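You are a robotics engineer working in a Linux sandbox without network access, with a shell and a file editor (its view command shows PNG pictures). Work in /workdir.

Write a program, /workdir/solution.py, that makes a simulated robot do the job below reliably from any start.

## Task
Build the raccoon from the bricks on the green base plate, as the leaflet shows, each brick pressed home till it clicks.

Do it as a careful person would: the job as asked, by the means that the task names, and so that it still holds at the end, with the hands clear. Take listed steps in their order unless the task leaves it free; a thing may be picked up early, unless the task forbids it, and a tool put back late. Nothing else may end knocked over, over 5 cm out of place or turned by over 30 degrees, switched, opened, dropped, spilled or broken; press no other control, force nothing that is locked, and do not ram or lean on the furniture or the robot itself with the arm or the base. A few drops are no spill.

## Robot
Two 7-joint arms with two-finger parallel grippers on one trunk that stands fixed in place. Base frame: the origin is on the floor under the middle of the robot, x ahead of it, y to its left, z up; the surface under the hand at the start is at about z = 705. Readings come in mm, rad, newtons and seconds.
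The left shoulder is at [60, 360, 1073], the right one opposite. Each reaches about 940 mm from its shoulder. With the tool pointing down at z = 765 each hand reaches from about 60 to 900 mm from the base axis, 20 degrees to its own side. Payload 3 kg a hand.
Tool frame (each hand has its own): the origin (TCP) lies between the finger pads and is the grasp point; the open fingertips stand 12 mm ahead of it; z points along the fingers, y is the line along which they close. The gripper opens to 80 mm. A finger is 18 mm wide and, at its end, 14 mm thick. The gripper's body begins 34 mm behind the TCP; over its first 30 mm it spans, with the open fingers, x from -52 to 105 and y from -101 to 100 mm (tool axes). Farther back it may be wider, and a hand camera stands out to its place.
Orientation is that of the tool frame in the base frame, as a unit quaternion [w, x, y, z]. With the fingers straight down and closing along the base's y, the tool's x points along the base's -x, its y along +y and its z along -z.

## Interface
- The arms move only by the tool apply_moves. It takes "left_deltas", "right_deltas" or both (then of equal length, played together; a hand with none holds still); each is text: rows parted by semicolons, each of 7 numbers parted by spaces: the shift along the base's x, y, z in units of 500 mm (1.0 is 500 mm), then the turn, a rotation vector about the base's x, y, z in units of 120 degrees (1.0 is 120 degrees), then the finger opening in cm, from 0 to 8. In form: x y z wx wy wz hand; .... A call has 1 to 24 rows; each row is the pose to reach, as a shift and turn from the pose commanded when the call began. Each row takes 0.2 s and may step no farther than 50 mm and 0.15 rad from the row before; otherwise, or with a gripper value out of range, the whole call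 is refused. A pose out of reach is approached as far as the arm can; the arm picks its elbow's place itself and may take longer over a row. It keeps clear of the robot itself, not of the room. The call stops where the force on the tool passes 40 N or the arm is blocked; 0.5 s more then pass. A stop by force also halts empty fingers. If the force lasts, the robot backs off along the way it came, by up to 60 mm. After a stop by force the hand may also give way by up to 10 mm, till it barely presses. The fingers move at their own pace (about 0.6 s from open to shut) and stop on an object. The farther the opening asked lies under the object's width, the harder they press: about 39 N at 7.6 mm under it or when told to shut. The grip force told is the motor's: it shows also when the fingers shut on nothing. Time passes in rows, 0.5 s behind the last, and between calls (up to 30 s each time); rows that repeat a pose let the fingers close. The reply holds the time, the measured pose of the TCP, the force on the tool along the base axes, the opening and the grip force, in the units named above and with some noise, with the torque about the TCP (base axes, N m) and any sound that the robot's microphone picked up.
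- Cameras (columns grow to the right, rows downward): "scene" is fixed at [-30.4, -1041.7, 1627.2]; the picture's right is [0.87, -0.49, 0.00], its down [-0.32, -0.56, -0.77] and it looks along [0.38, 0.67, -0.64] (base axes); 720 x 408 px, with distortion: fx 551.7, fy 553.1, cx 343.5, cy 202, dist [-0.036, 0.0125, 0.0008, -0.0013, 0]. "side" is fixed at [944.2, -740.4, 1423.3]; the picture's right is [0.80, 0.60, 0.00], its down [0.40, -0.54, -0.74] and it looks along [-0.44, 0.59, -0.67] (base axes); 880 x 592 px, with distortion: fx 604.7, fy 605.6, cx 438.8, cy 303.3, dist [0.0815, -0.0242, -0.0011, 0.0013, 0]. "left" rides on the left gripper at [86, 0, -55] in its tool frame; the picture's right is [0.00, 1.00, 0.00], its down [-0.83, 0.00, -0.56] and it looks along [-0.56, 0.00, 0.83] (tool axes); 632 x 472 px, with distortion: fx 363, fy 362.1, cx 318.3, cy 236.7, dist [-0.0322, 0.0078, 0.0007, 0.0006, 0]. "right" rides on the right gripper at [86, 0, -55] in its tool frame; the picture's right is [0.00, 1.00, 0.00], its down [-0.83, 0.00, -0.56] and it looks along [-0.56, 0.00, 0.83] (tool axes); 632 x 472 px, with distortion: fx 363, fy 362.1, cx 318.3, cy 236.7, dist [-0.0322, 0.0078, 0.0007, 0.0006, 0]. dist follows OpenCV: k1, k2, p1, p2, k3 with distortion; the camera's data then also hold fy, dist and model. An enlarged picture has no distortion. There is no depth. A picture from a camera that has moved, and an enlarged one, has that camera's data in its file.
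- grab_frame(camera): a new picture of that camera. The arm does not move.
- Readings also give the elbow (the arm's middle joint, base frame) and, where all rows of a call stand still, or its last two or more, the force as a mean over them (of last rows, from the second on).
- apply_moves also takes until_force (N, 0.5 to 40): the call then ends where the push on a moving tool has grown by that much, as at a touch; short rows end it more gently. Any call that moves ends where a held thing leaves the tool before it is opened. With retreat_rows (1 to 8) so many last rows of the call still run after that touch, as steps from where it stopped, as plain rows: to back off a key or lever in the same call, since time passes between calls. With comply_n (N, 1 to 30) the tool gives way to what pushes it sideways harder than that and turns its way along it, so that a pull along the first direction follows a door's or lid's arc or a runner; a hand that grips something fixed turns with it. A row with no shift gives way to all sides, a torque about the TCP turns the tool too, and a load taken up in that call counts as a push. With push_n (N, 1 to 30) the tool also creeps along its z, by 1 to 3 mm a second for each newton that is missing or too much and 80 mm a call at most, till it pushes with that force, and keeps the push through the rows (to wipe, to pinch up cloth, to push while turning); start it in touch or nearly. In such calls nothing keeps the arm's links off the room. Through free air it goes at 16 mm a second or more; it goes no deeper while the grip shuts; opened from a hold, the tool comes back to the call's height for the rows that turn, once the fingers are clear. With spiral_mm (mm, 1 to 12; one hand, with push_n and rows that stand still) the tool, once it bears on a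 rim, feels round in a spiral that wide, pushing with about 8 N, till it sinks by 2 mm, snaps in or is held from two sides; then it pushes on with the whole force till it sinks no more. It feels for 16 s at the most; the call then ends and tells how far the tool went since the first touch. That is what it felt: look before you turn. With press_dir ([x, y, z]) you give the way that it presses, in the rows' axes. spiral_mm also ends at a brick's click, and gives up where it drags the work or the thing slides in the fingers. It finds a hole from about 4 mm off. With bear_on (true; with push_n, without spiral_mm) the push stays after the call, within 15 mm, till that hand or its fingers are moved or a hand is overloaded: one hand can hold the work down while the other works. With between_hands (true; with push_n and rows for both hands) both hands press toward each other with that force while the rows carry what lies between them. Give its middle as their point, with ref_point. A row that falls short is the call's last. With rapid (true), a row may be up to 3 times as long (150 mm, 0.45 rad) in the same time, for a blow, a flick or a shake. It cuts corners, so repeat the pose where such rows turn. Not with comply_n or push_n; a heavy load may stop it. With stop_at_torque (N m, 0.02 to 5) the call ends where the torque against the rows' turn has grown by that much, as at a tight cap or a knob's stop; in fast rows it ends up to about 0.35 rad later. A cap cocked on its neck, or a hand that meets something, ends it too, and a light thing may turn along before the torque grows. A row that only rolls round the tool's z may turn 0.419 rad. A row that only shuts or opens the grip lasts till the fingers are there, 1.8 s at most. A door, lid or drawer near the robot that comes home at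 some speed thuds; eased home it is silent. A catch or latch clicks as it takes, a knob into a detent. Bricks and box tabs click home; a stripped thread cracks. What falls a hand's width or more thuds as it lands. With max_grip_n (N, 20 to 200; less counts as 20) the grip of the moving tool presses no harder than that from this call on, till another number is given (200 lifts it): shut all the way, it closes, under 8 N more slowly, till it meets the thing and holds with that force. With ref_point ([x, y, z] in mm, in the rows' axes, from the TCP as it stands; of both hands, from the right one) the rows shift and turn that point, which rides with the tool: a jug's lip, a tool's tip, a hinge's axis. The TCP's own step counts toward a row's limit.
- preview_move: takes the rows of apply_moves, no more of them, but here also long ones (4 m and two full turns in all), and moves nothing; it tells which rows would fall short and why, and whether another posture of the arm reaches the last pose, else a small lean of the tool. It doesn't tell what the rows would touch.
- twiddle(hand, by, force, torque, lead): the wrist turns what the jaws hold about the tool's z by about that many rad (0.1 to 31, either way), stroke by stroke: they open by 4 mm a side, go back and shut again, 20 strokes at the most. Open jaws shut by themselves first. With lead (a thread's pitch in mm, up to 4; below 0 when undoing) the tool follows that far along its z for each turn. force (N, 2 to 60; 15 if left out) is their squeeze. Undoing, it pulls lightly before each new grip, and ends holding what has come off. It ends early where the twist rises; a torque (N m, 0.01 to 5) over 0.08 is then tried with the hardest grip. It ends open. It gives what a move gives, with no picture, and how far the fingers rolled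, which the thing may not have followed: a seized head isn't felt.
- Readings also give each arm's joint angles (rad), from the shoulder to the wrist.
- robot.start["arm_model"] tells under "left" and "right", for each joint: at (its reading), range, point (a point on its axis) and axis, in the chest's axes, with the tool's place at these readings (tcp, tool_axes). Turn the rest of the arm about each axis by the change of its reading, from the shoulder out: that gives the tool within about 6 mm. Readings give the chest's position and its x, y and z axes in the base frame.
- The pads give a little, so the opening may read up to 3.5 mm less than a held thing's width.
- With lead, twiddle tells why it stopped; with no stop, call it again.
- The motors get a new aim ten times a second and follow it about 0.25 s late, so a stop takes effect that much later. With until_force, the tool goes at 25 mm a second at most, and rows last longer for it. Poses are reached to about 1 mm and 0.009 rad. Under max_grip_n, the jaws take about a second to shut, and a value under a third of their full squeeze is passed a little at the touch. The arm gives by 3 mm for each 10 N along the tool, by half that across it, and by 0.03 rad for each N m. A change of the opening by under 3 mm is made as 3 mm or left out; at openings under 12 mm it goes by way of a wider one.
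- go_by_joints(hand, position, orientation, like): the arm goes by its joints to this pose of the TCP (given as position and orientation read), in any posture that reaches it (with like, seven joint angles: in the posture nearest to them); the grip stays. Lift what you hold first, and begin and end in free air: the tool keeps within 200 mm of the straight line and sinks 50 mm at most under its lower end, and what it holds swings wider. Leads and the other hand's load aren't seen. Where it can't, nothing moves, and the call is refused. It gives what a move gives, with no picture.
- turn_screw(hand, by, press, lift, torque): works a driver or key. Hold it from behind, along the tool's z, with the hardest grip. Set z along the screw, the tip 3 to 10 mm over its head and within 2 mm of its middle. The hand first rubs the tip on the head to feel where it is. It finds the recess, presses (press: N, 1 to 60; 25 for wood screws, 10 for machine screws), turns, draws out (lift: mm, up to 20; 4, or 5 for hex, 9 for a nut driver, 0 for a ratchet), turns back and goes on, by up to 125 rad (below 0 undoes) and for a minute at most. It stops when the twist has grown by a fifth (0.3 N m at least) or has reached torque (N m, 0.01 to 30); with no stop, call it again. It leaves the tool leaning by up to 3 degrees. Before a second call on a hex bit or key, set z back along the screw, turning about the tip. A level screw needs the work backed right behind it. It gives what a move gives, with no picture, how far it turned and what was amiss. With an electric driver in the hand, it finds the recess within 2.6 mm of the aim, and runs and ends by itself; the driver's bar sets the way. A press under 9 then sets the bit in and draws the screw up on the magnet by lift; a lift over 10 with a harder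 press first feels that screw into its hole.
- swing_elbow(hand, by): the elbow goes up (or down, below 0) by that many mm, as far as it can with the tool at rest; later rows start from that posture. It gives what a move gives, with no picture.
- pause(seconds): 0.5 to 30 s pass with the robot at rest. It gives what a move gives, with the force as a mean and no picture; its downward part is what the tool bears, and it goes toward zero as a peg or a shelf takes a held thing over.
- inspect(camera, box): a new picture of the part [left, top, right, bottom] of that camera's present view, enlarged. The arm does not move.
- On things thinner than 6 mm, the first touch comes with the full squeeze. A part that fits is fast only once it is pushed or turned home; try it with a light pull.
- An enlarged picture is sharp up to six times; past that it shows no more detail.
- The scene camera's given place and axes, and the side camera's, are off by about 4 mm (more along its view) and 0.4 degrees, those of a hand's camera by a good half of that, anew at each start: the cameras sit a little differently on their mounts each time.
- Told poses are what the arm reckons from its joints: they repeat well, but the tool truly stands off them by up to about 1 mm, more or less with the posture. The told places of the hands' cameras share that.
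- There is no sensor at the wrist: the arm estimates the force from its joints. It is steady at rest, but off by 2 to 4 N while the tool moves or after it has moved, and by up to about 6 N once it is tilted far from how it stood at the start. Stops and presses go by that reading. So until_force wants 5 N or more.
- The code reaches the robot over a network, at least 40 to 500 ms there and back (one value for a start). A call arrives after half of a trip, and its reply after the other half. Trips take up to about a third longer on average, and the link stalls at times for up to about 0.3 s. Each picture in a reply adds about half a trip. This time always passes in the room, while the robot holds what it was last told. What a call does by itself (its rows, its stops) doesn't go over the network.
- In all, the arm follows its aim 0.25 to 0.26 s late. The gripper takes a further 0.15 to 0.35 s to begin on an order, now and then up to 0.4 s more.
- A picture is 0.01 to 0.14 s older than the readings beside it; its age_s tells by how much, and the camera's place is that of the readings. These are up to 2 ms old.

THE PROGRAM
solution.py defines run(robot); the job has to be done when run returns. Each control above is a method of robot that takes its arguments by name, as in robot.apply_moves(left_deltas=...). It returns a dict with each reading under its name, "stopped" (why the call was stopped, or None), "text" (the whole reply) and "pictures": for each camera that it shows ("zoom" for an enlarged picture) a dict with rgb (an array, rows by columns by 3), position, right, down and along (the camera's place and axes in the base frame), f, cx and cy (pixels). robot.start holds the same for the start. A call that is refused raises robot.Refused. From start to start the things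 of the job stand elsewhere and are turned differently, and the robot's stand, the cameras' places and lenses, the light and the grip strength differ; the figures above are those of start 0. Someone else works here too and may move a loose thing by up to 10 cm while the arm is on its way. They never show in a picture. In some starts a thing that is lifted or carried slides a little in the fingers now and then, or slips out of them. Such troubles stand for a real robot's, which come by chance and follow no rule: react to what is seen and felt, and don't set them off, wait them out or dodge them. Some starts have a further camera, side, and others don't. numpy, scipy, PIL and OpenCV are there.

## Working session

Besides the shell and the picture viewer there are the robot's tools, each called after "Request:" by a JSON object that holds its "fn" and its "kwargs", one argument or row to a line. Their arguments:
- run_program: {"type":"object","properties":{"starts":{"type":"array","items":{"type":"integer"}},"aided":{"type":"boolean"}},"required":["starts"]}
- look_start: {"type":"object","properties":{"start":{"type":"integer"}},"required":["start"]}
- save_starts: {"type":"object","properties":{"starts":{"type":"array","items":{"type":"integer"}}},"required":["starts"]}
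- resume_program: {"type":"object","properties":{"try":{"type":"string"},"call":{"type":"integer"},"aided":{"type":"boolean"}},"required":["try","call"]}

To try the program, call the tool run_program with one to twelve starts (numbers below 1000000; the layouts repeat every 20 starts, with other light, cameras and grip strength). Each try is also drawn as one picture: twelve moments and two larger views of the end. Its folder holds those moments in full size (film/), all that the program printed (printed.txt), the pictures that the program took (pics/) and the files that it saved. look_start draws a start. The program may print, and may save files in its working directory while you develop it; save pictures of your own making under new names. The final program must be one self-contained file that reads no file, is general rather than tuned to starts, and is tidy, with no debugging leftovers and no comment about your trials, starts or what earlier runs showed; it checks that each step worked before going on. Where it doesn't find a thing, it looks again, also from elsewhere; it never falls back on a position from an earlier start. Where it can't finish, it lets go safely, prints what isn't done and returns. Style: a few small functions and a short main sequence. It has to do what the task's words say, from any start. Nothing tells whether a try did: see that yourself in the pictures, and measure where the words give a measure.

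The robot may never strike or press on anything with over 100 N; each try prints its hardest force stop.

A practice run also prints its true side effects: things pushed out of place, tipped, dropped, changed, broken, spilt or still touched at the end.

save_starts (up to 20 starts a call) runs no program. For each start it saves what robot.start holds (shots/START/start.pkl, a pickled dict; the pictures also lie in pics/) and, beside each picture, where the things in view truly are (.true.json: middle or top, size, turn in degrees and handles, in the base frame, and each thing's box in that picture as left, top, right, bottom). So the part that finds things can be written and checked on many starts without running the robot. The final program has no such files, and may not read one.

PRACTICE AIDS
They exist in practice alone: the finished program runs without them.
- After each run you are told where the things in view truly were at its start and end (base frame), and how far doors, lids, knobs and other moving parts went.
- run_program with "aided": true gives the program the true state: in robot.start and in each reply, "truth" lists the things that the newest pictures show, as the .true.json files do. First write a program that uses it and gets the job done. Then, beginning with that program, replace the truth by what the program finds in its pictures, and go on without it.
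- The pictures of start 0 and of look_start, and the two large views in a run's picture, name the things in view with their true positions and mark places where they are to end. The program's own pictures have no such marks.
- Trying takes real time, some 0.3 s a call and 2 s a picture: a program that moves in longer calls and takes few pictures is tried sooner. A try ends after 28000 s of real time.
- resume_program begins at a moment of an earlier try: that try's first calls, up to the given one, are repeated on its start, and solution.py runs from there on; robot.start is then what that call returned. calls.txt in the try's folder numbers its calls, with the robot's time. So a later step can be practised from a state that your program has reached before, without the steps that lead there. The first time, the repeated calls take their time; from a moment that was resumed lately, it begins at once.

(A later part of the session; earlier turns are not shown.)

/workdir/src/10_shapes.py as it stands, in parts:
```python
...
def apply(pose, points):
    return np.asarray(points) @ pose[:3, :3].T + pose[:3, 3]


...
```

```bash
cd /workdir && cat src/50*.py dev/debug.py dev/build.py dev/logs.sh
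```

```text
# ---------------------------------------------------------------- building

GRIP_HEIGHT, GRIP_OPENING = 20.5, 42.0
ENTERED = 3.8  # a brick lower than this over its seat has begun to slide onto the studs
NUDGES = [(0, 0), (0, 0), (0.5, 0), (-0.5, 0), (0, 0.4), (0, -0.4), (0.9, 0), (-0.9, 0), (0, 0)]
Plan = namedtuple("Plan", "cost hand brick grip opening goal")  # grip: the hand's pose on the brick


def strain(hand, pose):
    """How awkward a pose is for an arm."""
    reach = norm((pose[:3, 3] - hand.shoulder)[:2])
    return (hand.wrist(pose) / 2) ** 4 + ((reach - 450) / 250) ** 4


def plans(hands, site, step):
    """Every way to take a brick for a step and set it in its place, with a cost."""
    seat = site.pose @ step.pose
    twins = {"slope": 1, "2x2": 4}.get(step.kind, 2)
    built = site.obstacles(seat)
    for brick in site.suitable(step):
        points = site.obstacles(brick.pose, brick)
        for twin, flip, along, opening in product(range(twins), (0, np.pi), (0, -3, 3, -6, 6), (GRIP_OPENING, 37)):
            goal = seat @ turn(Z * 2 * np.pi * twin / twins)
            for quarter in range(1 + (step.kind == "2x2")):
                grip = turn(Z * quarter * np.pi / 2) @ shift([along + 3 * (step.kind == "slope"), 0, GRIP_HEIGHT]) @ turn(Z * flip)
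                room = min(clearance(brick.pose @ grip, opening, points), clearance(goal @ grip, 32, built))
                for hand in hands * int(room > 0.5):
                    cost = max(0, 3 - room) * 2 + abs(along) / 2 + (GRIP_OPENING - opening) / 2
                    yield Plan(cost + strain(hand, brick.pose @ grip) + strain(hand, goal @ grip), hand, brick, grip, opening, goal)


def free_spots(site, brick):
    """The roomiest places between those where bricks have lain on one level."""
    spots = np.array([(a + b) / 2 for a, b in product(site.spots, repeat=2) if norm(a - b) < 200 and abs(a[2] - b[2]) < 3.5])
    others = np.vstack([corners(site.parts(), 0)] + [corners([(SHAPES[b.kind], b.pose)], 0) for b in site.loose])
    room = norm(spots[:, None, :2] - others[:, :2], axis=2).min(1)
    return spots[np.argsort(norm(spots - brick.pose[:3, 3], axis=1) / 10 - np.minimum(room, 60))[:3]]


def side_plans(hands, site, brick):
    """Every way to lift a brick out of a tight place, if need be by its upper edge, and lay it down elsewhere."""
    shape, points = SHAPES[brick.kind], site.obstacles(brick.pose, brick)
    for spot in free_spots(site, brick):
        around = site.obstacles(shift(spot), brick)
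        for quarter, along, height, spare in product(range(4), np.linspace(-1, 1, 5), (GRIP_HEIGHT, 24, 27.5), (10, 5)):
            length, width = shape.size[[quarter % 2, 1 - quarter % 2]]
            if width > 66 or brick.kind == "slope" and quarter % 2:
                continue
            grip = shift(X * 6 * (brick.kind == "slope")) @ turn(Z * quarter * np.pi / 2) @ shift([along * (length / 2 - 8), 0, height])
            room = clearance(brick.pose @ grip, width + spare, points)
            cost = max(0, 2 - room) * 4 + abs(along) + (height - GRIP_HEIGHT) / 3 + (10 - spare) / 3
            for yaw in np.arange(4) * np.pi / 2 if room > -3 else ():
                goal = shift(spot) @ turn(Z * yaw)
                tight = max(0, 6 - min(clearance(goal @ grip, width + spare, around), clearance(goal @ shift(Z * GRIP_HEIGHT), GRIP_OPENING, around)))
                for hand in hands:
                    yield Plan(cost + tight + strain(hand, brick.pose @ grip) + strain(hand, goal @ grip), hand, brick, grip, width + spare, goal)


def choose(hands, site, options):
    """The cheapest plan that the arms can carry out, or None."""
    refused = []
    for plan in sorted(options, key=lambda plan: plan.cost):
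        take, put = plan.brick.pose @ plan.grip, plan.goal @ plan.grip
        outline = np.r_[plan.hand.side * 100, take[:3, 3] / 20, take[:2, 0] * 5, put[:3, 3] / 20, put[:2, 0] * 5]
        if len(refused) > 15 or any(norm(outline - other) < 2 for other in refused):
            continue
        for hand in hands:
            if hand is not plan.hand:
                make_way(hand, site, take, put)
        height = site.safe_height()
        if plan.hand.can_reach(*route(plan.hand.aim, take, height), *route(take, put, height)):
            DEBUG("plan", plan.brick.kind, plan.hand.name, "cost %.1f" % plan.cost, plan.grip[:3, 3], plan.opening, "wrist", np.degrees([plan.hand.wrist(take), plan.hand.wrist(put)]), "refused", len(refused))
            return plan
        refused.append(outline)


def sight_load(hand, site):
    """Measures how the brick sits between the fingers."""
    shape = hand.load[0][0]
    view = hand.look(corners([(shape, hand.pose @ hand.held())], 9))
    for tilts, drops in (([0], [0]), (np.arange(-0.5, 0.51, 0.07), (-6, -3, 0, 3))):
        guesses = [([(shape, np.eye(4))], hand.pose @ shift(Z * drop) @ turn(Y * tilt) @ hand.held())
                   for tilt in tilts for drop in drops]
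        fit = locate(view, guesses, 8, [4, 2, 4, 0.005, 0.1, 0.005], hand.fingers() + site.parts(), tries=6)
        DEBUG("  load q %.2f" % fit.quality, "moved", to_six(inv(hand.pose @ hand.held()) @ fit.pose) * DEG) if fit.quality < 0.7 or norm(to_six(inv(hand.pose @ hand.held()) @ fit.pose) * DEG) > 2 else 0
        if fit.quality > GOOD_FIT + 0.1:
            break
    SNAP("load", view, [(shape, fit.pose)], hand.fingers() + site.parts())
    if fit.quality < GOOD_FIT:
        raise Setback("the brick is not seen in the fingers")
    hand.load = [(shape, inv(view.pose) @ fit.pose)]


def sight_both(hand, site, step, reach):
    """Measures the held brick and the model. Gives how the brick stands off its seat."""
    sight_load(hand, site)
    _, fit = fit_plate(hand, site, [site.pose], reach)
    if not fit:
        find_plate(hand, site)
        raise Setback("the plate is no longer where it was seen")
    DEBUG("  plate moved", to_six(inv(site.pose) @ fit.pose) * DEG) if norm(to_six(inv(site.pose) @ fit.pose) * DEG) > 5 else 0
    site.pose = fit.pose
    return to_six(inv(site.pose @ step.pose) @ hand.pose @ hand.held())


def take(site, plan):
    hand, shape = plan.hand, SHAPES[plan.brick.kind]
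    site.loose = [brick for brick in site.loose if brick is not plan.brick]
    travel(hand, site, plan.brick.pose @ plan.grip @ shift(Z * 50), grip=plan.opening)
    view = hand.look(corners([(shape, plan.brick.pose)], 14))
    fit = locate(view, [([(shape, np.eye(4))], plan.brick.pose)], 7, [5, 5, 3, 0.003, 0.003, 0.1], hand.covers())
    DEBUG("  hover q %.2f" % fit.quality, to_six(inv(plan.brick.pose) @ fit.pose) * DEG, "z %.1f" % fit.pose[2, 3])
    SNAP("hover", view, [(shape, fit.pose)], hand.covers())
    if fit.quality < GOOD_FIT:
        raise Setback("the brick is no longer where it was seen")
    goal = fit.pose @ plan.grip
    hand.move(goal @ shift(Z * 22))
    if not hand.move(goal, until_force=12):
        tips = product((-6, 0, 6), np.outer((-1, 1), plan.opening / 2 + np.array([4, 8, 12])).ravel(), [-11.5])
        site.bumps.append(apply(hand.pose, list(tips)))
        raise Setback("the fingers met something beside the brick")
    hand.move(grip=0)
    if abs(hand.opening + 0.8 - abs(plan.grip[:3, 1]) @ shape.size) > 2.5:
        raise Setback("the fingers missed the brick")
    hand.load, site.bumps = [(shape, inv(hand.camera) @ inv(plan.grip))], []


def set_aside(site, plan):
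    """Lays the held brick down at the plan's goal."""
    hand = plan.hand
    travel(hand, site, shift(Z * 30) @ plan.goal @ plan.grip)
    sight_load(hand, site)
    hand.move(shift(Z * -6) @ plan.goal @ inv(hand.held()), until_force=6)
    site.loose.append(plan.brick._replace(pose=plan.goal))
    hand.move(grip=plan.opening)
    hand.load = []
    hand.move(hand.aim @ shift(Z * 40))


def press(hand, force, clicks):
    """Pushes down till so many clicks are counted or the force is reached. Tells whether they are."""
    start, inward = hand.aim, unit((hand.shoulder - hand.pose[:3, 3]) * [1, 1, 0])
    for depth in np.arange(1, 14) * 1.3:
        if hand.clicks() >= clicks or hand.stopped or hand.force[2] > force:
            break
        hand.move(shift(0.04 * hand.force[2] * inward - depth * Z) @ start, pressing=True)  # the arm yields outward
        DEBUG("    press F", hand.force, hand.sounds[-1], "op", hand.opening)
    return hand.clicks() >= clicks


def set_down(hand, site, step):
    """Brings the held brick onto its studs, coming in beside its neighbour, and presses it."""
    def over(height, aside=0.0, nudge=(0, 0)):
        return site.pose @ shift([aside, 0, height]) @ step.pose @ inv(hand.held()) @ shift([*nudge, 0])

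    clicks = hand.clicks() + 1
    if not travel(hand, site, over(60)) and hand.opening < 20:
        raise Setback("the brick slipped out")
    sight_both(hand, site, step, 8)
    hand.move(over(25, 3), over(11, 3), over(11, 3))
    sight_both(hand, site, step, 4)
    hand.move(over(6.5, 2), over(6.5))
    for nudge in NUDGES:
        hand.move(*[over(6.5, 0, nudge)] * 2, pressing=True)
        hand.move(*[over(-1, 0, nudge)] * 2, stride=1.5, pressing=True)
        DEBUG("    touch F", hand.force, hand.sounds[-1])
        if press(hand, 13, clicks):
            return True
        off = sight_both(hand, site, step, 4)
        DEBUG("  PROBE", step.colour, step.kind, nudge, off * DEG, "F", hand.force, "held", to_six(hand.held())[:3])
        if off[2] < ENTERED:
            if press(hand, 31, clicks):
                return True
            off = sight_both(hand, site, step, 4)
            DEBUG("  HARD", step.colour, step.kind, nudge, off * DEG, "F", hand.force, "held", to_six(hand.held())[:3])
            if off[2] < ENTERED - 1:
                return False
    raise Setback("the brick does not find its studs")


def put(hand, site, step):
    clicked = set_down(hand, site, step)
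    DEBUG("  SEATED", step.colour, step.kind, clicked, "F", hand.force, "held", to_six(hand.held())[:3], "flip", np.sign(hand.held()[0, 0]))
    hand.move(hand.pose, pressing=True)
    hand.move(grip=GRIP_OPENING)
    hand.load = []
    hand.move(shift(Z * 70) @ hand.aim)
    site.built.append((SHAPES[step.kind], step.pose))
    site.todo.pop(0)
    view, fit = fit_plate(hand, site, [site.pose], 8)
    if fit:
        site.pose = fit.pose
        *rest, brick = site.parts()
        motion, quality, _ = align(view, [brick], brick[1], [3, 3, 3, 0.05, 0.05, 0.05], rest + hand.covers(), 2)
        DEBUG("  VERIFY q %.2f" % quality, to_six(inv(brick[1]) @ motion @ brick[1]) * DEG, "clicks", hand.clicks())
    if not clicked:
        raise SystemExit("no click")


def add_brick(hands, site):
    step = site.todo[0]
    for attempt in range(5):
        CHECK("save")
        plan = choose(hands, site, plans(hands, site, step))
        aside = plan is None
        if aside:
            plan = choose(hands, site, [p for brick in site.suitable(step) for p in side_plans(hands, site, brick)])
            if plan is None:
                raise Setback(f"no {step.colour} {step.kind} brick is in reach")
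        try:
            take(site, plan)
            if aside:
                set_aside(site, plan)
                continue
            if abs((plan.goal[:3, 0] @ (site.pose @ step.pose)[:3, 0]) - 1) > 0.1:
                twin = inv(plan.goal) @ site.pose @ step.pose
                plan.hand.load = [(plan.hand.load[0][0], plan.hand.load[0][1] @ twin)]
            put(plan.hand, site, step)
            return
        except Setback as setback:
            DEBUG("SETBACK", setback)
            if plan.hand.load and plan.hand.opening > 20:
                raise
            plan.hand.load = []
            plan.hand.move(grip=GRIP_OPENING)
            survey(plan.hand, site, *plan.hand.pose[:2, 3])
    raise Setback("too many setbacks")


def run(robot):
    sounds, site = [], Site()
    hands = [Hand(robot, name, sounds) for name in ("left", "right")]
    CHECK("start", robot, hands, site)
    try:
        make_way(hands[1], site)
        find_plate(hands[0], site)
        for hand in hands:
            calibrate(hand, site)
            survey(hand, site, 470, site.pose[1, 3] + hand.side * 300)
            make_way(hand, site)
        DEBUG("LOOSE", len(site.loose), " ".join("%s:%.2f" % (b.kind, b.shade) for b in site.loose))
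        site.spots = [brick.pose[:3, 3] for brick in site.loose]
        while site.todo:
            add_brick(hands, site)
    except (Setback, SystemExit) as setback:
        print("Not done:", setback)
    for hand in hands:
        make_way(hand, site)
    CHECK("end", robot, site)
# ================= development only
import os, time, pickle
np.set_printoptions(precision=2, suppress=True, linewidth=220)
_S = dict(n=0, t=0.0, truth=None, robot=None, reply=None)
_VERBOSE = 2


def DEBUG(*args):
    with open("log.txt", "a") as f:
        print("[%5.1f #%d]" % (_S["t"], _S.get("calls", 0)), *args, file=f)


def SNAP(tag, view, parts, covers=(), mask=None):
    _S["n"] += 1
    im = np.ascontiguousarray((255 * (view.rgb[..., ::-1] / 255) ** .65).astype("uint8"))
    if mask is not None:
        im[mask] = im[mask] // 2 + np.uint8([127, 0, 127])
    if parts:
        e = visible_edges(view, parts, covers)
        if len(e.points):
            _, _, q = match_edges(view, e, max(.9, .25 * view.scale(e.points.mean(0))))
            for p, qq in zip(view.project(e.points), q):
                cv2.circle(im, tuple(int(v * 16) for v in p), 14, (0, 255, 255) if qq > .4 else (0, 0, 255), -1, cv2.LINE_AA, 4)
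    cv2.putText(im, "%d %s t=%.0f" % (_S["n"], tag, _S["t"]), (5, 25), 0, .8, (255, 0, 0), 2)
    cv2.imwrite("s%03d_c%d_%s.jpg" % (_S["n"], _S.get("calls", 0), tag), im, [cv2.IMWRITE_JPEG_QUALITY, 80])


def _spy(robot):
    for name in ("apply_moves", "inspect", "preview_move", "pause", "go_by_joints"):
        def wrapped(_f=getattr(robot, name), _n=name, **kw):
            r = _f(**kw)
            _S["t"] = r.get("time", _S["t"]); _S["reply"] = r; _S["calls"] = _S.get("calls", 0) + 1
            if r.get("heard") and _n != "apply_moves": DEBUG("heard in", _n, r.get("heard"))
            if r.get("truth"): _S["truth"] = r["truth"]
            return r
        try:
            setattr(robot, name, wrapped)
        except Exception as e:
            print("cannot wrap", name, e)


def CHECK(what, *a):
    if what == "start":
        _spy(a[0]); _S["truth0"] = a[0].start.get("truth"); _S["t0"] = time.time(); _S["hands"], _S["site"] = a[1:3]
    elif what == "save":
        hands, site = _S["hands"], _S["site"]
        name = {id(v): k for k, v in SHAPES.items()}
        d = dict(calls=_S.get("calls", 0), hands=[dict(aim=h.aim, grip=h.grip, load=[(name[id(s)], p) for s, p in h.load], camera=h.camera, mount_error=h.mount_error,
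                 first=dict(position=h.lens.told[:3, 3], right=h.lens.told[:3, 0], down=h.lens.told[:3, 1], along=h.lens.told[:3, 2], f=h.lens.f, cx=h.lens.centre[0], cy=h.lens.centre[1], size=h.lens.size)) for h in hands],
                 pose=site.pose, done=len(RACCOON) - len(site.todo), loose=[tuple(b) for b in site.loose], spots=site.spots, bumps=site.bumps)
        pickle.dump(d, open("state_%d.pkl" % d["calls"], "wb"))
    elif what == "experiment":
        if "experiment" in globals(): experiment(*a)
    elif what == "move":
        hand, goal, miss, arrived, options = a
        r = _S["reply"] or {}
        if not arrived or r.get("stopped") or r.get("heard") not in (None, "click"):
            extra = [l for l in r.get("text", "").split("\n") if not l.startswith(("left_", "right_", "chest", "time", "truth", "left joints", "right joints")) and len(l) < 400]
            DEBUG("  move #%d" % _S.get("calls", 0), hand.name, "goal", goal[:3, 3], "miss", miss * [1, 1, 1, 57.3, 57.3, 57.3], "F", hand.force, "op", hand.opening, options, extra)
    elif what == "brick":
        b = a[0]
        T = [t for t in _S["truth0"] or [] if "brick" in t["name"]]
        if T:
            t = min(T, key=lambda t: norm(np.array(t["centre"][:2]) - b.pose[:2, 3]))
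            DEBUG("   ", b.kind, "shade %.2f" % b.shade, "<->", t["name"], b.pose[:3, 3] - [*t["centre"][:2], t["foot_top_z"][0]])
    elif what == "end":
        DEBUG("END todo", len(a[1].todo), "calls", _S.get("calls"), "real %.0f" % (time.time() - _S["t0"]), "cpu %.0f" % time.process_time())


def _restore(robot, blob):
    import base64
    d = pickle.loads(base64.b64decode(blob))
    hands, sounds = [], []
    for name, h in zip(("left", "right"), d["hands"]):
        hand = Hand.__new__(Hand)
        hand.robot, hand.name, hand.side = robot, name, 1 if name == "left" else -1
        hand.shoulder = np.array([60, 360 * hand.side, 1073.])
        hand.read(robot.start); hand.sounds = sounds
        hand.aim, hand.grip, hand.camera, hand.mount_error = h["aim"], h["grip"], h["camera"], h["mount_error"]
        hand.load = [(SHAPES[k], p) for k, p in h["load"]]
        hand.lens = View(dict(h["first"], rgb=np.zeros((*h["first"]["size"][::-1], 3))))
        hands.append(hand)
    site = Site()
    site.spots, site.bumps = d.get("spots", [b[1][:3, 3] for b in d["loose"]]), d.get("bumps", [])
    site.pose = d["pose"]; site.loose = [Brick(*b) for b in d["loose"]]
    site.built += [(SHAPES[s.kind], s.pose) for s in RACCOON[:d["done"]]]; site.todo = list(RACCOON[d["done"]:])
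    CHECK("start", robot, hands, site); _S["calls"] = d["calls"]
    return hands, site


DEG = np.array([1, 1, 1, 57.3, 57.3, 57.3])
import sys,glob,re
mode=sys.argv[1] if len(sys.argv)>1 else 'dev'
src='\n\n'.join(open(f).read().strip('\n')+'\n' for f in sorted(glob.glob('/workdir/src/*.py')))
if mode=='final':
    src=''.join(l for l in src.splitlines(True) if not re.match(r'\s*(DEBUG|SNAP|CHECK)\(',l))
    assert 'DEBUG' not in src and 'SNAP' not in src
else:
    src+='\n\n'+open('/workdir/dev/debug.py').read()
    if len(sys.argv)>2: src+='\n\n'+open(sys.argv[2]).read()
if len(sys.argv)>3:
    import base64; src+='\n\nBLOB = %r\n'%base64.b64encode(open(sys.argv[3],'rb').read())
open('/workdir/solution.py','w').write(src)
compile(src,'solution.py','exec'); print(mode,len(src.splitlines()),'lines; longest',max(len(l) for l in src.splitlines()))
#!/bin/bash
# usage: logs.sh runprefix  -> unusual lines
for d in /workdir/runs/$1_start*; do echo "== $(basename $d)"; grep -E 'SETBACK|HARD|END|move #|heard in|plate q|load q|plate moved|PROBE.*\((0\.|-|0, 0\.|0, -)|PROBE.* [4-9]\.[0-9]+ .*\] F|refused [1-9]|LOOSE ([0-9]|1[0-35-9]) |calibrate \w+ [0-3]|worst ([4-9]|[0-9][0-9])|NOTE' $d/log.txt | cut -c1-${2:-230}; done
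```

```bash
cd /workdir && ls runs | tail -20 && for s in 1 8 10; do echo "== $s"; tail -n 32 runs/017_start$s/log.txt | cut -c1-210; done
```

```text
014_start0
015_start0
015_start1
015_start2
015_start3
015_start4
015_start5
016_start3
017_start1
017_start10
017_start11
017_start12
017_start13
017_start14
017_start15
017_start5
017_start6
017_start7
017_start8
017_start9
== 1
[162.8 #149] plan 2x2 right cost 0.3 [ 0.   0.  20.5] 42.0 wrist [ -2.51 -70.48] refused 0
[166.0 #151]   hover q 0.87 [ 0.23 -1.22  1.44  0.   -0.02 -0.18] z 711.7
[175.1 #159]   load q 0.90 moved [ 0.09  0.01 -4.03  0.03  0.06 -0.06]
[179.4 #163]     touch F [-1.9 -0.9 12.5] None
[180.2 #164]     press F [-2.   0.  11.4] None op 30.6
[181.0 #165]     press F [-2.2 -0.3 12.2] None op 30.6
[181.7 #166]     press F [-2.6 -0.9 12.2] click op 30.6
[181.7 #166]   SEATED white 2x2 True F [-2.6 -0.9 12.2] held [  1.41   0.63 -25.96] flip 1.0
[184.7 #170]   VERIFY q 0.89 [-0.18  0.06  0.2   0.18  0.33  0.03] clicks 5
[187.2 #172] plan slope right cost 0.4 [ 3.   0.  20.5] 42.0 wrist [ 41.15 -76.61] refused 0
[190.1 #174]   hover q 0.86 [ 0.09  0.21 -0.6   0.    0.1  -0.06] z 711.0
[203.4 #186]     touch F [-0.3  1.4 12.4] None
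[204.2 #187]     press F [-1.8  1.  12.7] None op 30.9
[205.0 #188]     press F [-2.3  1.3 17.6] None op 30.9
[205.0 #190]   PROBE grey slope (0, 0) [ 0.04  0.09  0.18 -0.07  0.23 -0.01] F [-2.3  1.3 17.6] held [ -3.46   0.29 -19.74]
[206.2 #191]     press F [ 0.5  3.1 18.9] None op 30.9
[206.9 #192]     press F [-0.2  3.3 21. ] None op 31.0
[207.7 #193]     press F [-1.6  3.3 25.1] None op 30.9
[208.5 #194]     press F [-1.8  3.4 27.9] None op 30.9
[209.3 #195]     press F [-1.8  2.2 30.4] None op 31.2
[210.0 #196]     press F [-2.4  0.9 29.2] None op 31.3
[210.8 #197]     press F [-1.8  1.2 29.2] None op 31.3
[211.6 #198]     press F [-3.3  0.  25.4] None op 31.3
[212.4 #199]     press F [-3.4  0.  28.8] None op 31.3
[213.4 #200]   move #200 right goal [ 383.35 -176.19  753.7 ] miss [ 1.95  0.52  9.68  0.1  -0.08  0.16] F [-2.9  0.   3.5] op 31.5 {} ['stops so far: 1, the hardest at 40 N', 'stopped in row 1 (right hand): th
[213.4 #200]     press F [-2.9  0.   3.5] None op 31.5
[213.4 #201]   load q 0.45 moved [ 8.87  1.35  2.44  0.16 -1.23  0.01]
[213.4 #201]   load q 0.82 moved [-0.41  0.    7.02 -0.11  0.9   0.1 ]
[213.4 #202]   HARD grey slope (0, 0) [ 0.12  0.14  0.06 -0.01  0.91  0.  ] F [-2.9  0.   3.5] held [ -3.71   0.07 -12.63]
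[213.4 #202]   SEATED grey slope False F [-2.9  0.   3.5] held [ -3.71   0.07 -12.63] flip 1.0
[216.9 #206]   VERIFY q 0.68 [-0.18  0.14 -0.24  0.29  1.44  0.23] clicks 5
[221.2 #207] END todo 8 calls 207 real 324 cpu 19
== 8
[180.1 #164]   VERIFY q 0.89 [ 0.05  0.02  0.05  0.03  0.08 -0.1 ] clicks 5
[182.3 #166] plan slope right cost 0.2 [ 3.   0.  20.5] 42.0 wrist [-66.22  32.33] refused 0
[188.4 #169]   hover q 0.90 [-0.01 -0.37  0.19  0.12  0.14  0.07] z 711.3
[204.6 #182]     touch F [-0.6 -1.   8.8] None
[205.4 #183]     press F [ 0.6 -0.7  9.3] None op 30.8
[206.2 #184]     press F [ 0.  -0.6 13.5] None op 30.8
[206.2 #186]   PROBE grey slope (0, 0) [-0.27  0.09 -0.32 -0.13 -0.19  0.16] F [ 0.  -0.6 13.5] held [  3.89  -0.59 -21.01]
[207.3 #187]     press F [ 2.  -1.4 22.3] click op 30.8
[207.3 #187]   SEATED grey slope True F [ 2.  -1.4 22.3] held [  3.89  -0.59 -21.01] flip -1.0
[210.4 #191]   VERIFY q 0.83 [0.02 0.08 0.43 0.11 1.15 0.08] clicks 6
[214.9 #193] plan 2x2 left cost 0.1 [ 0.   0.  20.5] 42.0 wrist [-31.22  50.59] refused 0
[218.3 #195]   hover q 0.94 [ 0.   -0.75 -0.03  0.02 -0.01  0.04] z 710.0
[225.3 #200]   load q 0.91 moved [ 0.35 -0.02 -3.66  0.01  0.45 -0.08]
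[231.3 #207]     touch F [-0.4  1.   6.6] None
[232.1 #208]     press F [ 0.5  2.  10.6] None op 30.8
[232.8 #209]     press F [ 0.5  0.1 10.2] None op 30.8
[233.6 #210]     press F [ 0.6 -0.5 10.1] click op 30.8
[233.6 #210]   SEATED white 2x2 True F [ 0.6 -0.5 10.1] held [  0.94  -0.63 -23.68] flip 1.0
[236.5 #214]   VERIFY q 0.95 [-0.26  0.06  0.24  0.17  0.2   0.1 ] clicks 7
[240.0 #216] plan slope right cost 0.5 [ 3.   0.  20.5] 42.0 wrist [91.26 42.92] refused 0
[244.2 #218]   hover q 0.85 [ 0.22 -0.54  0.65 -0.02  0.07  0.08] z 711.4
[257.3 #230]     touch F [-1.2  1.2 10.6] None
[258.0 #231]     press F [-1.1  4.2 10.8] None op 30.8
[258.8 #232]     press F [-0.5  5.1 15.7] None op 30.8
[258.8 #234]   PROBE grey slope (0, 0) [-0.2  -0.05  0.28 -0.1   0.23  0.14] F [-0.5  5.1 15.7] held [ -3.57  -0.73 -19.66]
[260.1 #235]     press F [-2.   5.  21.3] None op 30.8
[260.9 #236]     press F [ 1.7  4.3 18.8] None op 30.8
[261.6 #237]     press F [-4.3  2.3 32.1] None op 30.8
[261.6 #239]   HARD grey slope (0, 0) [ 0.04 -0.04 -0.09 -0.22  0.66  0.02] F [-4.3  2.3 32.1] held [ -3.64  -0.63 -19.38]
[261.6 #239]   SEATED grey slope False F [-4.3  2.3 32.1] held [ -3.64  -0.63 -19.38] flip 1.0
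[265.6 #243]   VERIFY q 0.81 [ 0.78 -0.05 -0.37 -0.16 -1.13 -0.01] clicks 7
[270.1 #244] END todo 6 calls 244 real 397 cpu 20
== 10
[179.8 #136]     touch F [-2.6 -4.3 13.1] None
[179.8 #138]   PROBE grey 2x6 (0, 0) [-0.11  0.04  2.96  0.06  0.05  0.1 ] F [-2.6 -4.3 13.1] held [  1.2    1.15 -20.43]
[181.4 #139]     press F [-1.1 -2.1 14.1] None op 30.6
[182.3 #140]     press F [-1.3 -3.4 18.4] None op 30.6
[183.2 #141]     press F [-1.4 -2.8 18.8] None op 30.6
[184.1 #142]     press F [-0.8 -3.1 20. ] click op 30.6
[184.1 #142]   SEATED grey 2x6 True F [-0.8 -3.1 20. ] held [  1.2    1.15 -20.43] flip -1.0
[187.4 #146]   VERIFY q 0.87 [-0.17  0.12 -0.2   0.4   0.17  0.07] clicks 4
[194.0 #149] plan 2x2 left cost 0.2 [ 0.   0.  20.5] 42.0 wrist [-23.97  73.78] refused 0
[197.7 #151]   hover q 0.88 [-0.29  0.14 -0.33 -0.04 -0.    0.01] z 710.6
[212.6 #163]     touch F [-2.   1.9 10.3] None
[213.5 #164]     press F [-2.7  2.6 12.3] None op 30.6
[214.4 #165]     press F [-2.3  1.6  9.9] None op 30.6
[215.3 #166]     press F [-1.5  1.4 10.2] click op 30.6
[215.3 #166]   SEATED white 2x2 True F [-1.5  1.4 10.2] held [  0.65   0.35 -19.97] flip 1.0
[218.6 #170]   VERIFY q 0.87 [-0.34  0.1   0.31  0.33  0.23  0.05] clicks 5
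[222.4 #172] plan slope right cost 0.1 [ 3.   0.  20.5] 42.0 wrist [-20.25  64.16] refused 0
[224.8 #174]   hover q 0.91 [ 0.52  0.29 -0.31  0.01  0.   -0.02] z 711.9
[241.8 #186]     touch F [ 0.2 -4.4  9.8] None
[242.7 #187]     press F [ 0.6 -4.7  9.9] None op 30.6
[243.6 #188]     press F [ 0.6 -4.2 10.4] None op 30.6
[244.5 #189]     press F [ 0.3 -5.4 15.4] None op 30.6
[244.5 #191]   PROBE grey slope (0, 0) [-0.2   0.04 -0.15  0.08  0.13  0.16] F [ 0.3 -5.4 15.4] held [  4.29   1.65 -20.56]
[246.2 #192]     press F [ 2.1 -4.  17.8] None op 30.6
[247.1 #193]     press F [ 1.  -2.6 20. ] None op 30.6
[248.0 #194]     press F [ 0.8 -3.5 25.7] None op 30.6
[248.9 #195]     press F [ 0.2 -4.9 29.3] None op 30.6
[249.8 #196]     press F [ 2.  -3.2 31.1] None op 30.6
[249.8 #198]   HARD grey slope (0, 0) [-0.25  0.04 -0.25  0.01 -0.21  0.2 ] F [ 2.  -3.2 31.1] held [  4.45   1.42 -20.58]
[249.8 #198]   SEATED grey slope False F [ 2.  -3.2 31.1] held [  4.45   1.42 -20.58] flip -1.0
[253.8 #202]   VERIFY q 0.78 [-0.11  0.14  0.29  0.44  1.14 -0.37] clicks 6
[261.2 #204] END todo 8 calls 204 real 372 cpu 18
```

```bash
cd /workdir && ls runs/017_start1 | grep -v '^s[0-9]' | head -40; cat runs/017_start1/printed.txt | tail -20; cat dev/e5.py
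```

```text
calls.txt
film
film.png
log.txt
pics
printed.txt
solution.py
state_121.pkl
state_147.pkl
state_170.pkl
state_48.pkl
state_73.pkl
state_99.pkl
Not done: no click
def run(robot):
    hands, site = _restore(robot, BLOB)
    step = site.todo[0]
    for plan in sorted(plans(hands, site, step), key=lambda plan: plan.cost)[:24:2]:
        for hand in hands:
            if hand is not plan.hand:
                make_way(hand, site)
        take, put = plan.brick.pose @ plan.grip, site.pose @ step.pose @ plan.seat
        height = site.safe_height()
        ok = plan.hand.can_reach(*route(plan.hand.aim, take, height), *route(take, put, height))
        DEBUG(plan.hand.name, "%.1f" % plan.cost, np.degrees([plan.hand.wrist(plan.hand.aim), plan.hand.wrist(take), plan.hand.wrist(put)]), take[:3, 3], put[:3, 3], height, ok, _S["reply"]["text"][:500])
```

```bash
cd /workdir && f=$(ls shots/1/pics/*right*.true.json | head -1); python3 -c "
import json,sys
d=json.load(open('$f'))
d=d if isinstance(d,list) else d.get('things',d)
for t in d[:3]: print(t)
print([t['name'] for t in d])
"; grep -hE "SEATED (grey|black) slope" -B3 runs/017_start{5,6,7,11,13,14,15}/log.txt runs/015_start{0,2,4}/log.txt | grep -E "SEATED|PROBE" | cut -c14-150 | awk '{print}' | head -90
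```

```text
{'name': 'light green base plate', 'centre': [429.0, -176.0, 710.0], 'size': [160.0, 96.0, 11.0], 'yaw': -2.0, 'tilt': 0, 'foot_top_z': [705.0, 716.0], 'box': [358, -5, 510, 110]}
{'name': 'black two-by-three brick', 'centre': [442.0, 117.0, 723.0], 'size': [48.0, 32.0, 23.0], 'yaw': 90.0, 'tilt': 0, 'foot_top_z': [711.0, 734.0]}
{'name': 'black two-by-three brick', 'centre': [406.0, -464.0, 723.0], 'size': [48.0, 32.0, 23.0], 'yaw': -91.0, 'tilt': 0, 'foot_top_z': [711.0, 734.0]}
['light green base plate', 'black two-by-three brick', 'black two-by-three brick', 'black two-by-two brick', 'grey two-by-six brick', 'white two-by-two brick', 'white two-by-two brick', 'grey two-by-two sloped brick', 'grey two-by-two sloped brick', 'black two-by-two sloped brick', 'white two-by-four brick', 'black two-by-six brick', 'grey two-by-four brick', 'black two-by-two sloped brick', 'black two-by-two sloped brick', 'blue stacking ring']
  SEATED grey slope True F [-1.6  4.6 10.1] held [ -9.13   0.8  -20.63] flip 1.0
  SEATED grey slope True F [1.3 2.5 7.9] held [ -4.8   -0.83 -19.25] flip 1.0
  SEATED black slope True F [ 1.4 -1.2 17.6] held [  2.29  -0.45 -20.42] flip -1.0
  SEATED black slope True F [ 0.4  0.  13.8] held [ -5.33  -0.51 -19.84] flip 1.0
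  SEATED black slope True F [ 0.  -0.2  8.3] held [  2.69  -0.7  -21.41] flip -1.0
  SEATED grey slope True F [ 0.7 -3.4 23. ] held [ -4.16   0.14 -19.65] flip 1.0
  SEATED grey slope True F [-1.9 -2.6 15.7] held [ -2.06  -0.09 -20.13] flip 1.0
  SEATED black slope True F [ 3.2 -0.9 10.8] held [  4.69   0.29 -20.02] flip -1.0
  PROBE black slope (0, 0) [ 0.04 -0.04  0.11  0.2  -0.13 -0.15] F [-4.3  3.2 14.2] held [ -5.09  -0.56 -20.45]
  SEATED black slope True F [-3.4  1.7 21. ] held [ -5.09  -0.56 -20.45] flip 1.0
  SEATED black slope True F [ 0.2 -3.6 10.2] held [  5.57   0.28 -20.64] flip -1.0
  SEATED grey slope True F [ 0.  0. 16.] held [  3.58   1.18 -20.72] flip -1.0
  SEATED grey slope True F [ 2.5 -1.5 10.5] held [ -3.16   0.94 -20.28] flip 1.0
  SEATED black slope True F [-1.2 -0.2  9.7] held [  2.66   1.32 -21.22] flip -1.0
  SEATED black slope True F [-2.9 -2.4  9.6] held [ -2.89   0.65 -20.54] flip 1.0
  SEATED black slope True F [ 0.7 -1.3  8.2] held [  3.64   1.08 -20.32] flip -1.0
  PROBE grey slope (0, 0) [ 0.15  0.1   0.33  0.25 -0.31  0.05] F [-1.1 -0.2 13.9] held [ -3.49  -0.04 -19.63]
  SEATED grey slope True F [-1.2  0.  21.4] held [ -3.49  -0.04 -19.63] flip 1.0
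  PROBE grey slope (0, 0) [ 0.1  -0.21  0.16 -0.18  0.18 -0.05] F [ 0.2 -0.5 15. ] held [ -2.82   0.36 -19.92]
  SEATED grey slope True F [ 0.1 -1.  18. ] held [ -2.82   0.36 -19.92] flip 1.0
  SEATED black slope True F [ 0.4  0.1 15.1] held [  3.06   0.35 -21.1 ] flip -1.0
  SEATED black slope True F [-4.  -0.3 10.8] held [ -0.61  -0.03 -20.86] flip 1.0
  SEATED black slope True F [ 2.7  2.7 12.4] held [ -3.41   0.23 -20.41] flip 1.0
  PROBE grey slope (0, 0) [-0.27 -0.02 -0.05 -0.02  0.1   0.16] F [-0.4 -0.4 13.5] held [  2.53   0.04 -21.15]
  SEATED grey slope True F [-0.9 -1.4 18.3] held [  2.53   0.04 -21.15] flip -1.0
  SEATED grey slope True F [-2.2 -2.8 12.4] held [ -2.78   0.21 -24.01] flip 1.0
  PROBE black slope (0, 0) [-0.26  0.1   0.31  0.38 -0.45 -0.14] F [-2.  -0.1 14.3] held [ -3.33   0.36 -19.58]
  SEATED black slope True F [-2.4  0.8 20.2] held [ -3.33   0.36 -19.58] flip 1.0
  SEATED black slope True F [-1.  -1.4 12.4] held [ -2.79   0.71 -20.59] flip 1.0
  SEATED black slope True F [ 3.   0.2 11.6] held [ -3.85   0.48 -20.29] flip 1.0
  PROBE grey slope (0, 0) [-0.25  0.11  0.04  0.15  0.31 -0.16] F [-1.4 -3.7 14.1] held [  2.76   0.62 -20.13]
  SEATED grey slope True F [-1.7 -4.  20.3] held [  2.76   0.62 -20.13] flip -1.0
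  SEATED grey slope True F [-3.4 -1.5 23.3] held [ -3.11   0.58 -20.03] flip 1.0
  SEATED black slope True F [-3.3 -2.3  9.7] held [  2.75   0.38 -20.72] flip -1.0
  SEATED black slope True F [-2.9 -1.5  9.9] held [ -3.91   0.46 -20.08] flip 1.0
  SEATED black slope True F [-1.8 -2.  10.5] held [  3.     0.2  -20.33] flip -1.0
  SEATED grey slope True F [-1.3  1.1 16.7] held [ -5.83   0.23 -20.2 ] flip 1.0
  SEATED grey slope True F [ 0.6 -1.  23.4] held [ -2.8   -0.21 -19.58] flip 1.0
  SEATED black slope True F [-3.3 -0.9 15.9] held [  3.27  -0.3  -21.24] flip -1.0
  SEATED black slope True F [-0.2 -0.7 12.4] held [ -2.66  -0.74 -20.1 ] flip 1.0
  PROBE black slope (0, 0) [-0.44  0.01 -0.54  0.18  0.1  -0.08] F [-1.2  0.4 13.5] held [  4.12  -0.2  -21.03]
  SEATED black slope True F [-0.3 -2.  19.9] held [  4.12  -0.2  -21.03] flip -1.0
  SEATED grey slope True F [-3.2 -2.5 24.7] [-0.28 -0.02 -0.52  0.15 -0.77 -0.05] held [  0.32   0.41 -21.08] flip -1.0
  SEATED grey slope True F [-0.7 -0.5 10.2] [ 0.32  0.08 -0.03  0.08  0.27 -0.  ] held [ -2.99   0.73 -20.73] flip 1.0
  SEATED black slope True F [-5.2 -1.2 19.8] [-0.19 -0.12 -0.45 -0.08 -0.28 -0.18] held [  3.32   0.31 -20.94] flip -1.0
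  PROBE black slope (0, 0) [ 0.29  0.06 -0.02 -0.14  0.29 -0.08] F [-3.  -2.1 14.4] held [ -3.72   0.33 -19.54]
  SEATED black slope True F [-1.5 -0.9 16.6] [ 0.27  0.02 -0.04 -0.18  0.26 -0.12] held [ -3.92   0.26 -19.51] flip 1.0
  SEATED black slope True F [-2.2  2.  14.2] [ 0.72  0.11 -0.5   0.28  0.44  0.17] held [ -3.65   0.43 -20.52] flip 1.0
  SEATED grey slope True F [-0.3 -2.8 13.6] [ 0.27  0.18  0.11 -0.03  0.02 -0.1 ] held [  1.79   0.91 -24.8 ] flip -1.0
  SEATED grey slope True F [-1.8 -3.  21.8] [ 0.14 -0.17 -0.02 -0.02  0.49  0.04] held [ -2.74   0.62 -20.06] flip 1.0
  SEATED black slope True F [-0.4 -0.8 17. ] [ 0.16  0.19  0.05 -0.39 -0.53  0.2 ] held [ -3.59   0.22 -20.55] flip 1.0
  SEATED black slope True F [-2.7 -2.7 12.5] [-0.35 -0.06 -0.64  0.12 -0.35 -0.18] held [  3.96  -0.84 -20.87] flip -1.0
  PROBE black slope (0, 0) [ 1.2   0.06 -0.21 -0.04 -0.27  0.14] F [-3.9 -2.7 14.3] held [ -1.42  -0.64 -20.32]
  SEATED black slope True F [-1.4 -3.3 16.6] [ 1.3   0.05 -0.3  -0.03 -0.2   0.07] held [ -1.25  -0.74 -20.44] flip 1.0
  PROBE grey slope (0, 0) [-0.3  -0.01 -0.2   0.04  0.04  0.13] F [-3.4  0.7 15.9] held [  3.72   0.14 -21.09]
  SEATED grey slope True F [-1.6  0.5 14.4] [-0.32 -0.01 -0.24  0.05 -0.18  0.1 ] held [  3.69   0.02 -21.13] flip -1.0
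  SEATED grey slope True F [ 0.4 -0.3 11.5] [ 0.2  -0.02 -0.01  0.02  0.37  0.  ] held [ -3.75  -0.29 -19.67] flip 1.0
  SEATED black slope True F [-1.7  1.  14.2] [-0.15 -0.09 -0.38 -0.06 -0.14  0.31] held [  2.96   0.29 -20.57] flip -1.0
  SEATED black slope True F [ 0.4 -0.5 11.4] [ 0.31  0.07 -0.04 -0.27  0.01  0.09] held [ -2.52   0.15 -19.61] flip 1.0
  SEATED black slope True F [-2.9  2.5 20.7] [ 0.64  0.2  -0.47  0.22  0.11  0.2 ] held [ -2.13   0.49 -20.87] flip 1.0
```

```bash
cd /workdir && sed -n '100,104p' runs/017_start11/calls.txt | cut -c1-300; grep -E "move #" runs/017_start11/log.txt runs/017_start7/log.txt | cut -c1-700; grep -n -B8 -A3 "pop" runs/017_start12/log.txt | cut -c1-400 | head -40
```

```text
100 115.5 s inspect
101 116.3 s apply_moves
102 117.7 s apply_moves
103 119.4 s apply_moves
104 122.5 s apply_moves
runs/017_start11/log.txt:[426.7 #404]   move #404 left goal [420.   329.84 994.18] miss [   0.   -110.64  -17.58    0.11   -0.34   -4.24] F [ 1.3 -1.1 -0.7] op 42.0 {} ['the left forearm leant on something, up to 84 N', 'stops so far: 1', 'stopped in row 11 (left hand): the arm was blocked (forearm on something outside); the commanded pose is now the measured one']
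runs/017_start7/log.txt:[339.8 #309]   move #309 left goal [420.   643.64 994.89] miss [ -0.3  -23.94  -4.29  -0.    -0.    -2.75] F [ 0.7 -0.5 -0.5] op 41.8 {} ['stops so far: 1, the hardest at 40 N', 'stopped in row 20 (left hand): the force on the tool passed its limit at 40 N (the readings are from after the stop); the commanded pose is now the measured one']
67-[234.1 #186]     press F [-0.9  1.  12.3] None op 30.7
68-[235.0 #187]     press F [-2.1 -0.2 11.4] None op 30.7
69-[235.8 #188]     press F [-1.5  0.5 13.8] None op 30.7
70-[235.8 #190]   PROBE grey slope (0, 0) [-0.17  0.02 -0.09  0.16  0.18  0.17] F [-1.5  0.5 13.8] held [  2.53  -0.92 -20.66]
71-[237.5 #191]     press F [-0.4 -1.3 18.7] None op 30.7
72-[238.4 #192]     press F [-0.9 -2.  21.9] None op 30.7
73-[239.3 #193]     press F [-1.4 -2.4 24.5] click op 30.7
74-[239.3 #193]   SEATED grey slope True F [-1.4 -2.4 24.5] held [  2.53  -0.92 -20.66] flip -1.0
75:[241.5 #195]   move #195 right goal [349.8  36.4 771.4] miss [ 0.31  0.27 -0.01  0.05 -0.1  -0.  ] F [-0.7 -2.7  3.9] op 41.7 {} ['heard: pop']
76-[242.6 #197]   VERIFY q 0.67 [-0.15  0.05  0.24  0.13  1.06 -0.14] clicks 5
77-[247.7 #199] plan 2x2 left cost 0.0 [ 0.   0.  20.5] 42.0 wrist [39.01 38.71] refused 0
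78-[249.9 #201]   hover q 0.90 [-0.57  1.09 -0.01  0.01  0.06  0.2 ] z 710.8
```

View /workdir/start0/pics/000_scene.png

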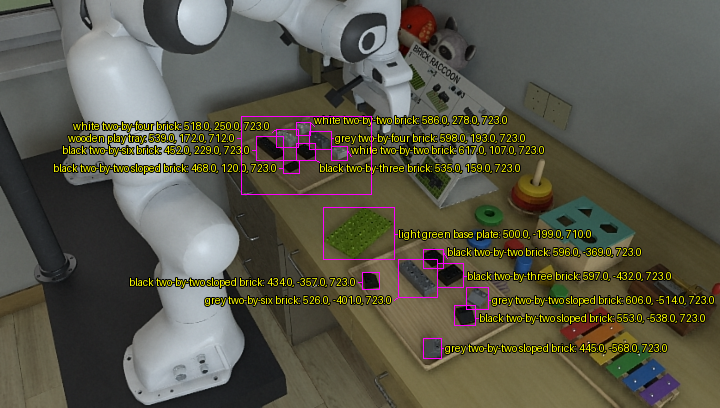

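```bash
cd /workdir && cat > dev/t20.py <<'E'
import json,glob,pickle,numpy as np
from scipy.spatial.transform import Rotation as R
for s in range(20):
    T={}
    for f in glob.glob(f'shots/{s}/pics/*.true.json'):
        d=json.load(open(f)); d=d if isinstance(d,list) else d.get('things',d)
        for t in d: T[(t['name'],tuple(t['centre']))]=t
    B=[t for t in T.values() if 'brick' in t['name']]
    P=[t for t in T.values() if 'plate' in t['name']][0]['centre']
    c=np.array([t['centre'] for t in B]); L=c[c[:,1]>P[1]]; Rr=c[c[:,1]<=P[1]]
    rl=np.hypot(L[:,0]-60,L[:,1]-360); rr=np.hypot(Rr[:,0]-60,Rr[:,1]+360)
    print(s,len(B),'plate',P[:2],'L x',L[:,0].min(),L[:,0].max(),'y',L[:,1].min(),L[:,1].max(),'r %.0f %.0f'%(rl.min(),rl.max()),'| R x',Rr[:,0].min(),Rr[:,0].max(),'y',Rr[:,1].min(),Rr[:,1].max(),'r %.0f %.0f'%(rr.min(),rr.max()), 'low',(c[:,2]<720).sum())
st=pickle.load(open('shots/0/start.pkl','rb')); m=st['arm_model']['left']
print({k:np.round(v,3).tolist() for k,v in m.items() if k in('at','range')})
pt=np.array(m['point']);ax=np.array(m['axis']);at=np.array(m['at'])
print(np.round(pt,1))
for q in (3.037,3.0,2.95):
    w=pt[3]+R.from_rotvec(ax[3]*(q-at[3])).apply(pt[5]-pt[3]); print(q,np.linalg.norm(w-pt[1]))
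E
python3 dev/t20.py
```

```text
0 14 plate [500.0, -199.0] L x 452.0 617.0 y 107.0 278.0 r 413 612 | R x 434.0 606.0 y -568.0 -357.0 r 374 567 low 0
1 14 plate [429.0, -176.0] L x 370.0 515.0 y 51.0 225.0 r 352 548 | R x 336.0 527.0 y -694.0 -446.0 r 289 529 low 1
2 14 plate [453.0, -64.0] L x 399.0 544.0 y 143.0 317.0 r 347 530 | R x 413.0 593.0 y -533.0 -255.0 r 362 535 low 1
3 14 plate [488.0, 44.0] L x 466.0 618.0 y 251.0 424.0 r 407 569 | R x 439.0 611.0 y -449.0 -249.0 r 391 552 low 0
4 14 plate [492.0, -162.0] L x 464.0 618.0 y 128.0 301.0 r 415 604 | R x 433.0 595.0 y -535.0 -365.0 r 373 548 low 0
5 14 plate [381.0, -199.0] L x 296.0 453.0 y -20.0 153.0 r 332 535 | R x 308.0 452.0 y -633.0 -394.0 r 260 393 low 1
6 14 plate [342.0, -138.0] L x 301.0 469.0 y 119.0 289.0 r 271 475 | R x 300.0 469.0 y -643.0 -366.0 r 240 417 low 1
7 14 plate [396.0, -165.0] L x 301.0 449.0 y 59.0 233.0 r 288 488 | R x 304.0 463.0 y -572.0 -375.0 r 258 455 low 0
8 14 plate [319.0, -172.0] L x 280.0 425.0 y 64.0 238.0 r 267 470 | R x 292.0 466.0 y -641.0 -392.0 r 262 452 low 1
9 14 plate [446.0, -80.0] L x 367.0 514.0 y 115.0 289.0 r 326 512 | R x 347.0 534.0 y -462.0 -282.0 r 291 475 low 0
10 14 plate [372.0, -15.0] L x 342.0 495.0 y 193.0 366.0 r 284 466 | R x 347.0 506.0 y -529.0 -256.0 r 294 447 low 1
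11 14 plate [416.0, -97.0] L x 382.0 529.0 y 86.0 260.0 r 350 541 | R x 403.0 581.0 y -560.0 -370.0 r 365 525 low 0
12 14 plate [374.0, -1.0] L x 350.0 496.0 y 195.0 369.0 r 295 464 | R x 354.0 523.0 y -451.0 -263.0 r 309 466 low 0
13 14 plate [310.0, -35.0] L x 316.0 468.0 y 181.0 354.0 r 259 446 | R x 283.0 473.0 y -485.0 -206.0 r 223 413 low 1
14 14 plate [471.0, -140.0] L x 371.0 516.0 y 84.0 258.0 r 339 533 | R x 333.0 520.0 y -583.0 -383.0 r 287 506 low 0
15 14 plate [472.0, -107.0] L x 429.0 574.0 y 101.0 275.0 r 387 576 | R x 431.0 606.0 y -587.0 -306.0 r 381 557 low 1
16 14 plate [439.0, -105.0] L x 396.0 548.0 y 159.0 332.0 r 342 528 | R x 397.0 574.0 y -469.0 -320.0 r 339 515 low 0
17 14 plate [349.0, 9.0] L x 325.0 471.0 y 227.0 401.0 r 265 432 | R x 294.0 486.0 y -437.0 -242.0 r 246 432 low 0
18 14 plate [497.0, -132.0] L x 402.0 552.0 y 86.0 260.0 r 370 557 | R x 390.0 582.0 y -632.0 -356.0 r 340 538 low 2
19 14 plate [365.0, -59.0] L x 295.0 440.0 y 148.0 322.0 r 246 435 | R x 314.0 459.0 y -467.0 -270.0 r 254 406 low 0
{'at': [0.085, 0.254, 0.072, 2.055, -0.025, 0.837, 0.167], 'range': [[-2.862, 2.862], [-1.728, 1.728], [-2.862, 2.862], [0.105, 3.037], [-2.862, 2.862], [-0.576, 3.124], [-3.648, 2.077]]}
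[[ 60.  360.    0. ]
 [ 60.  360.    0. ]
 [139.1 353.3 305.9]
 [218.  340.6 285.2]
 [553.1 284.9  88. ]
 [553.1 284.9  88. ]
 [639.4 270.  -19.3]]
3.037 212.52730480236917
3.0 224.61203475604506
2.95 240.92697820607282
```

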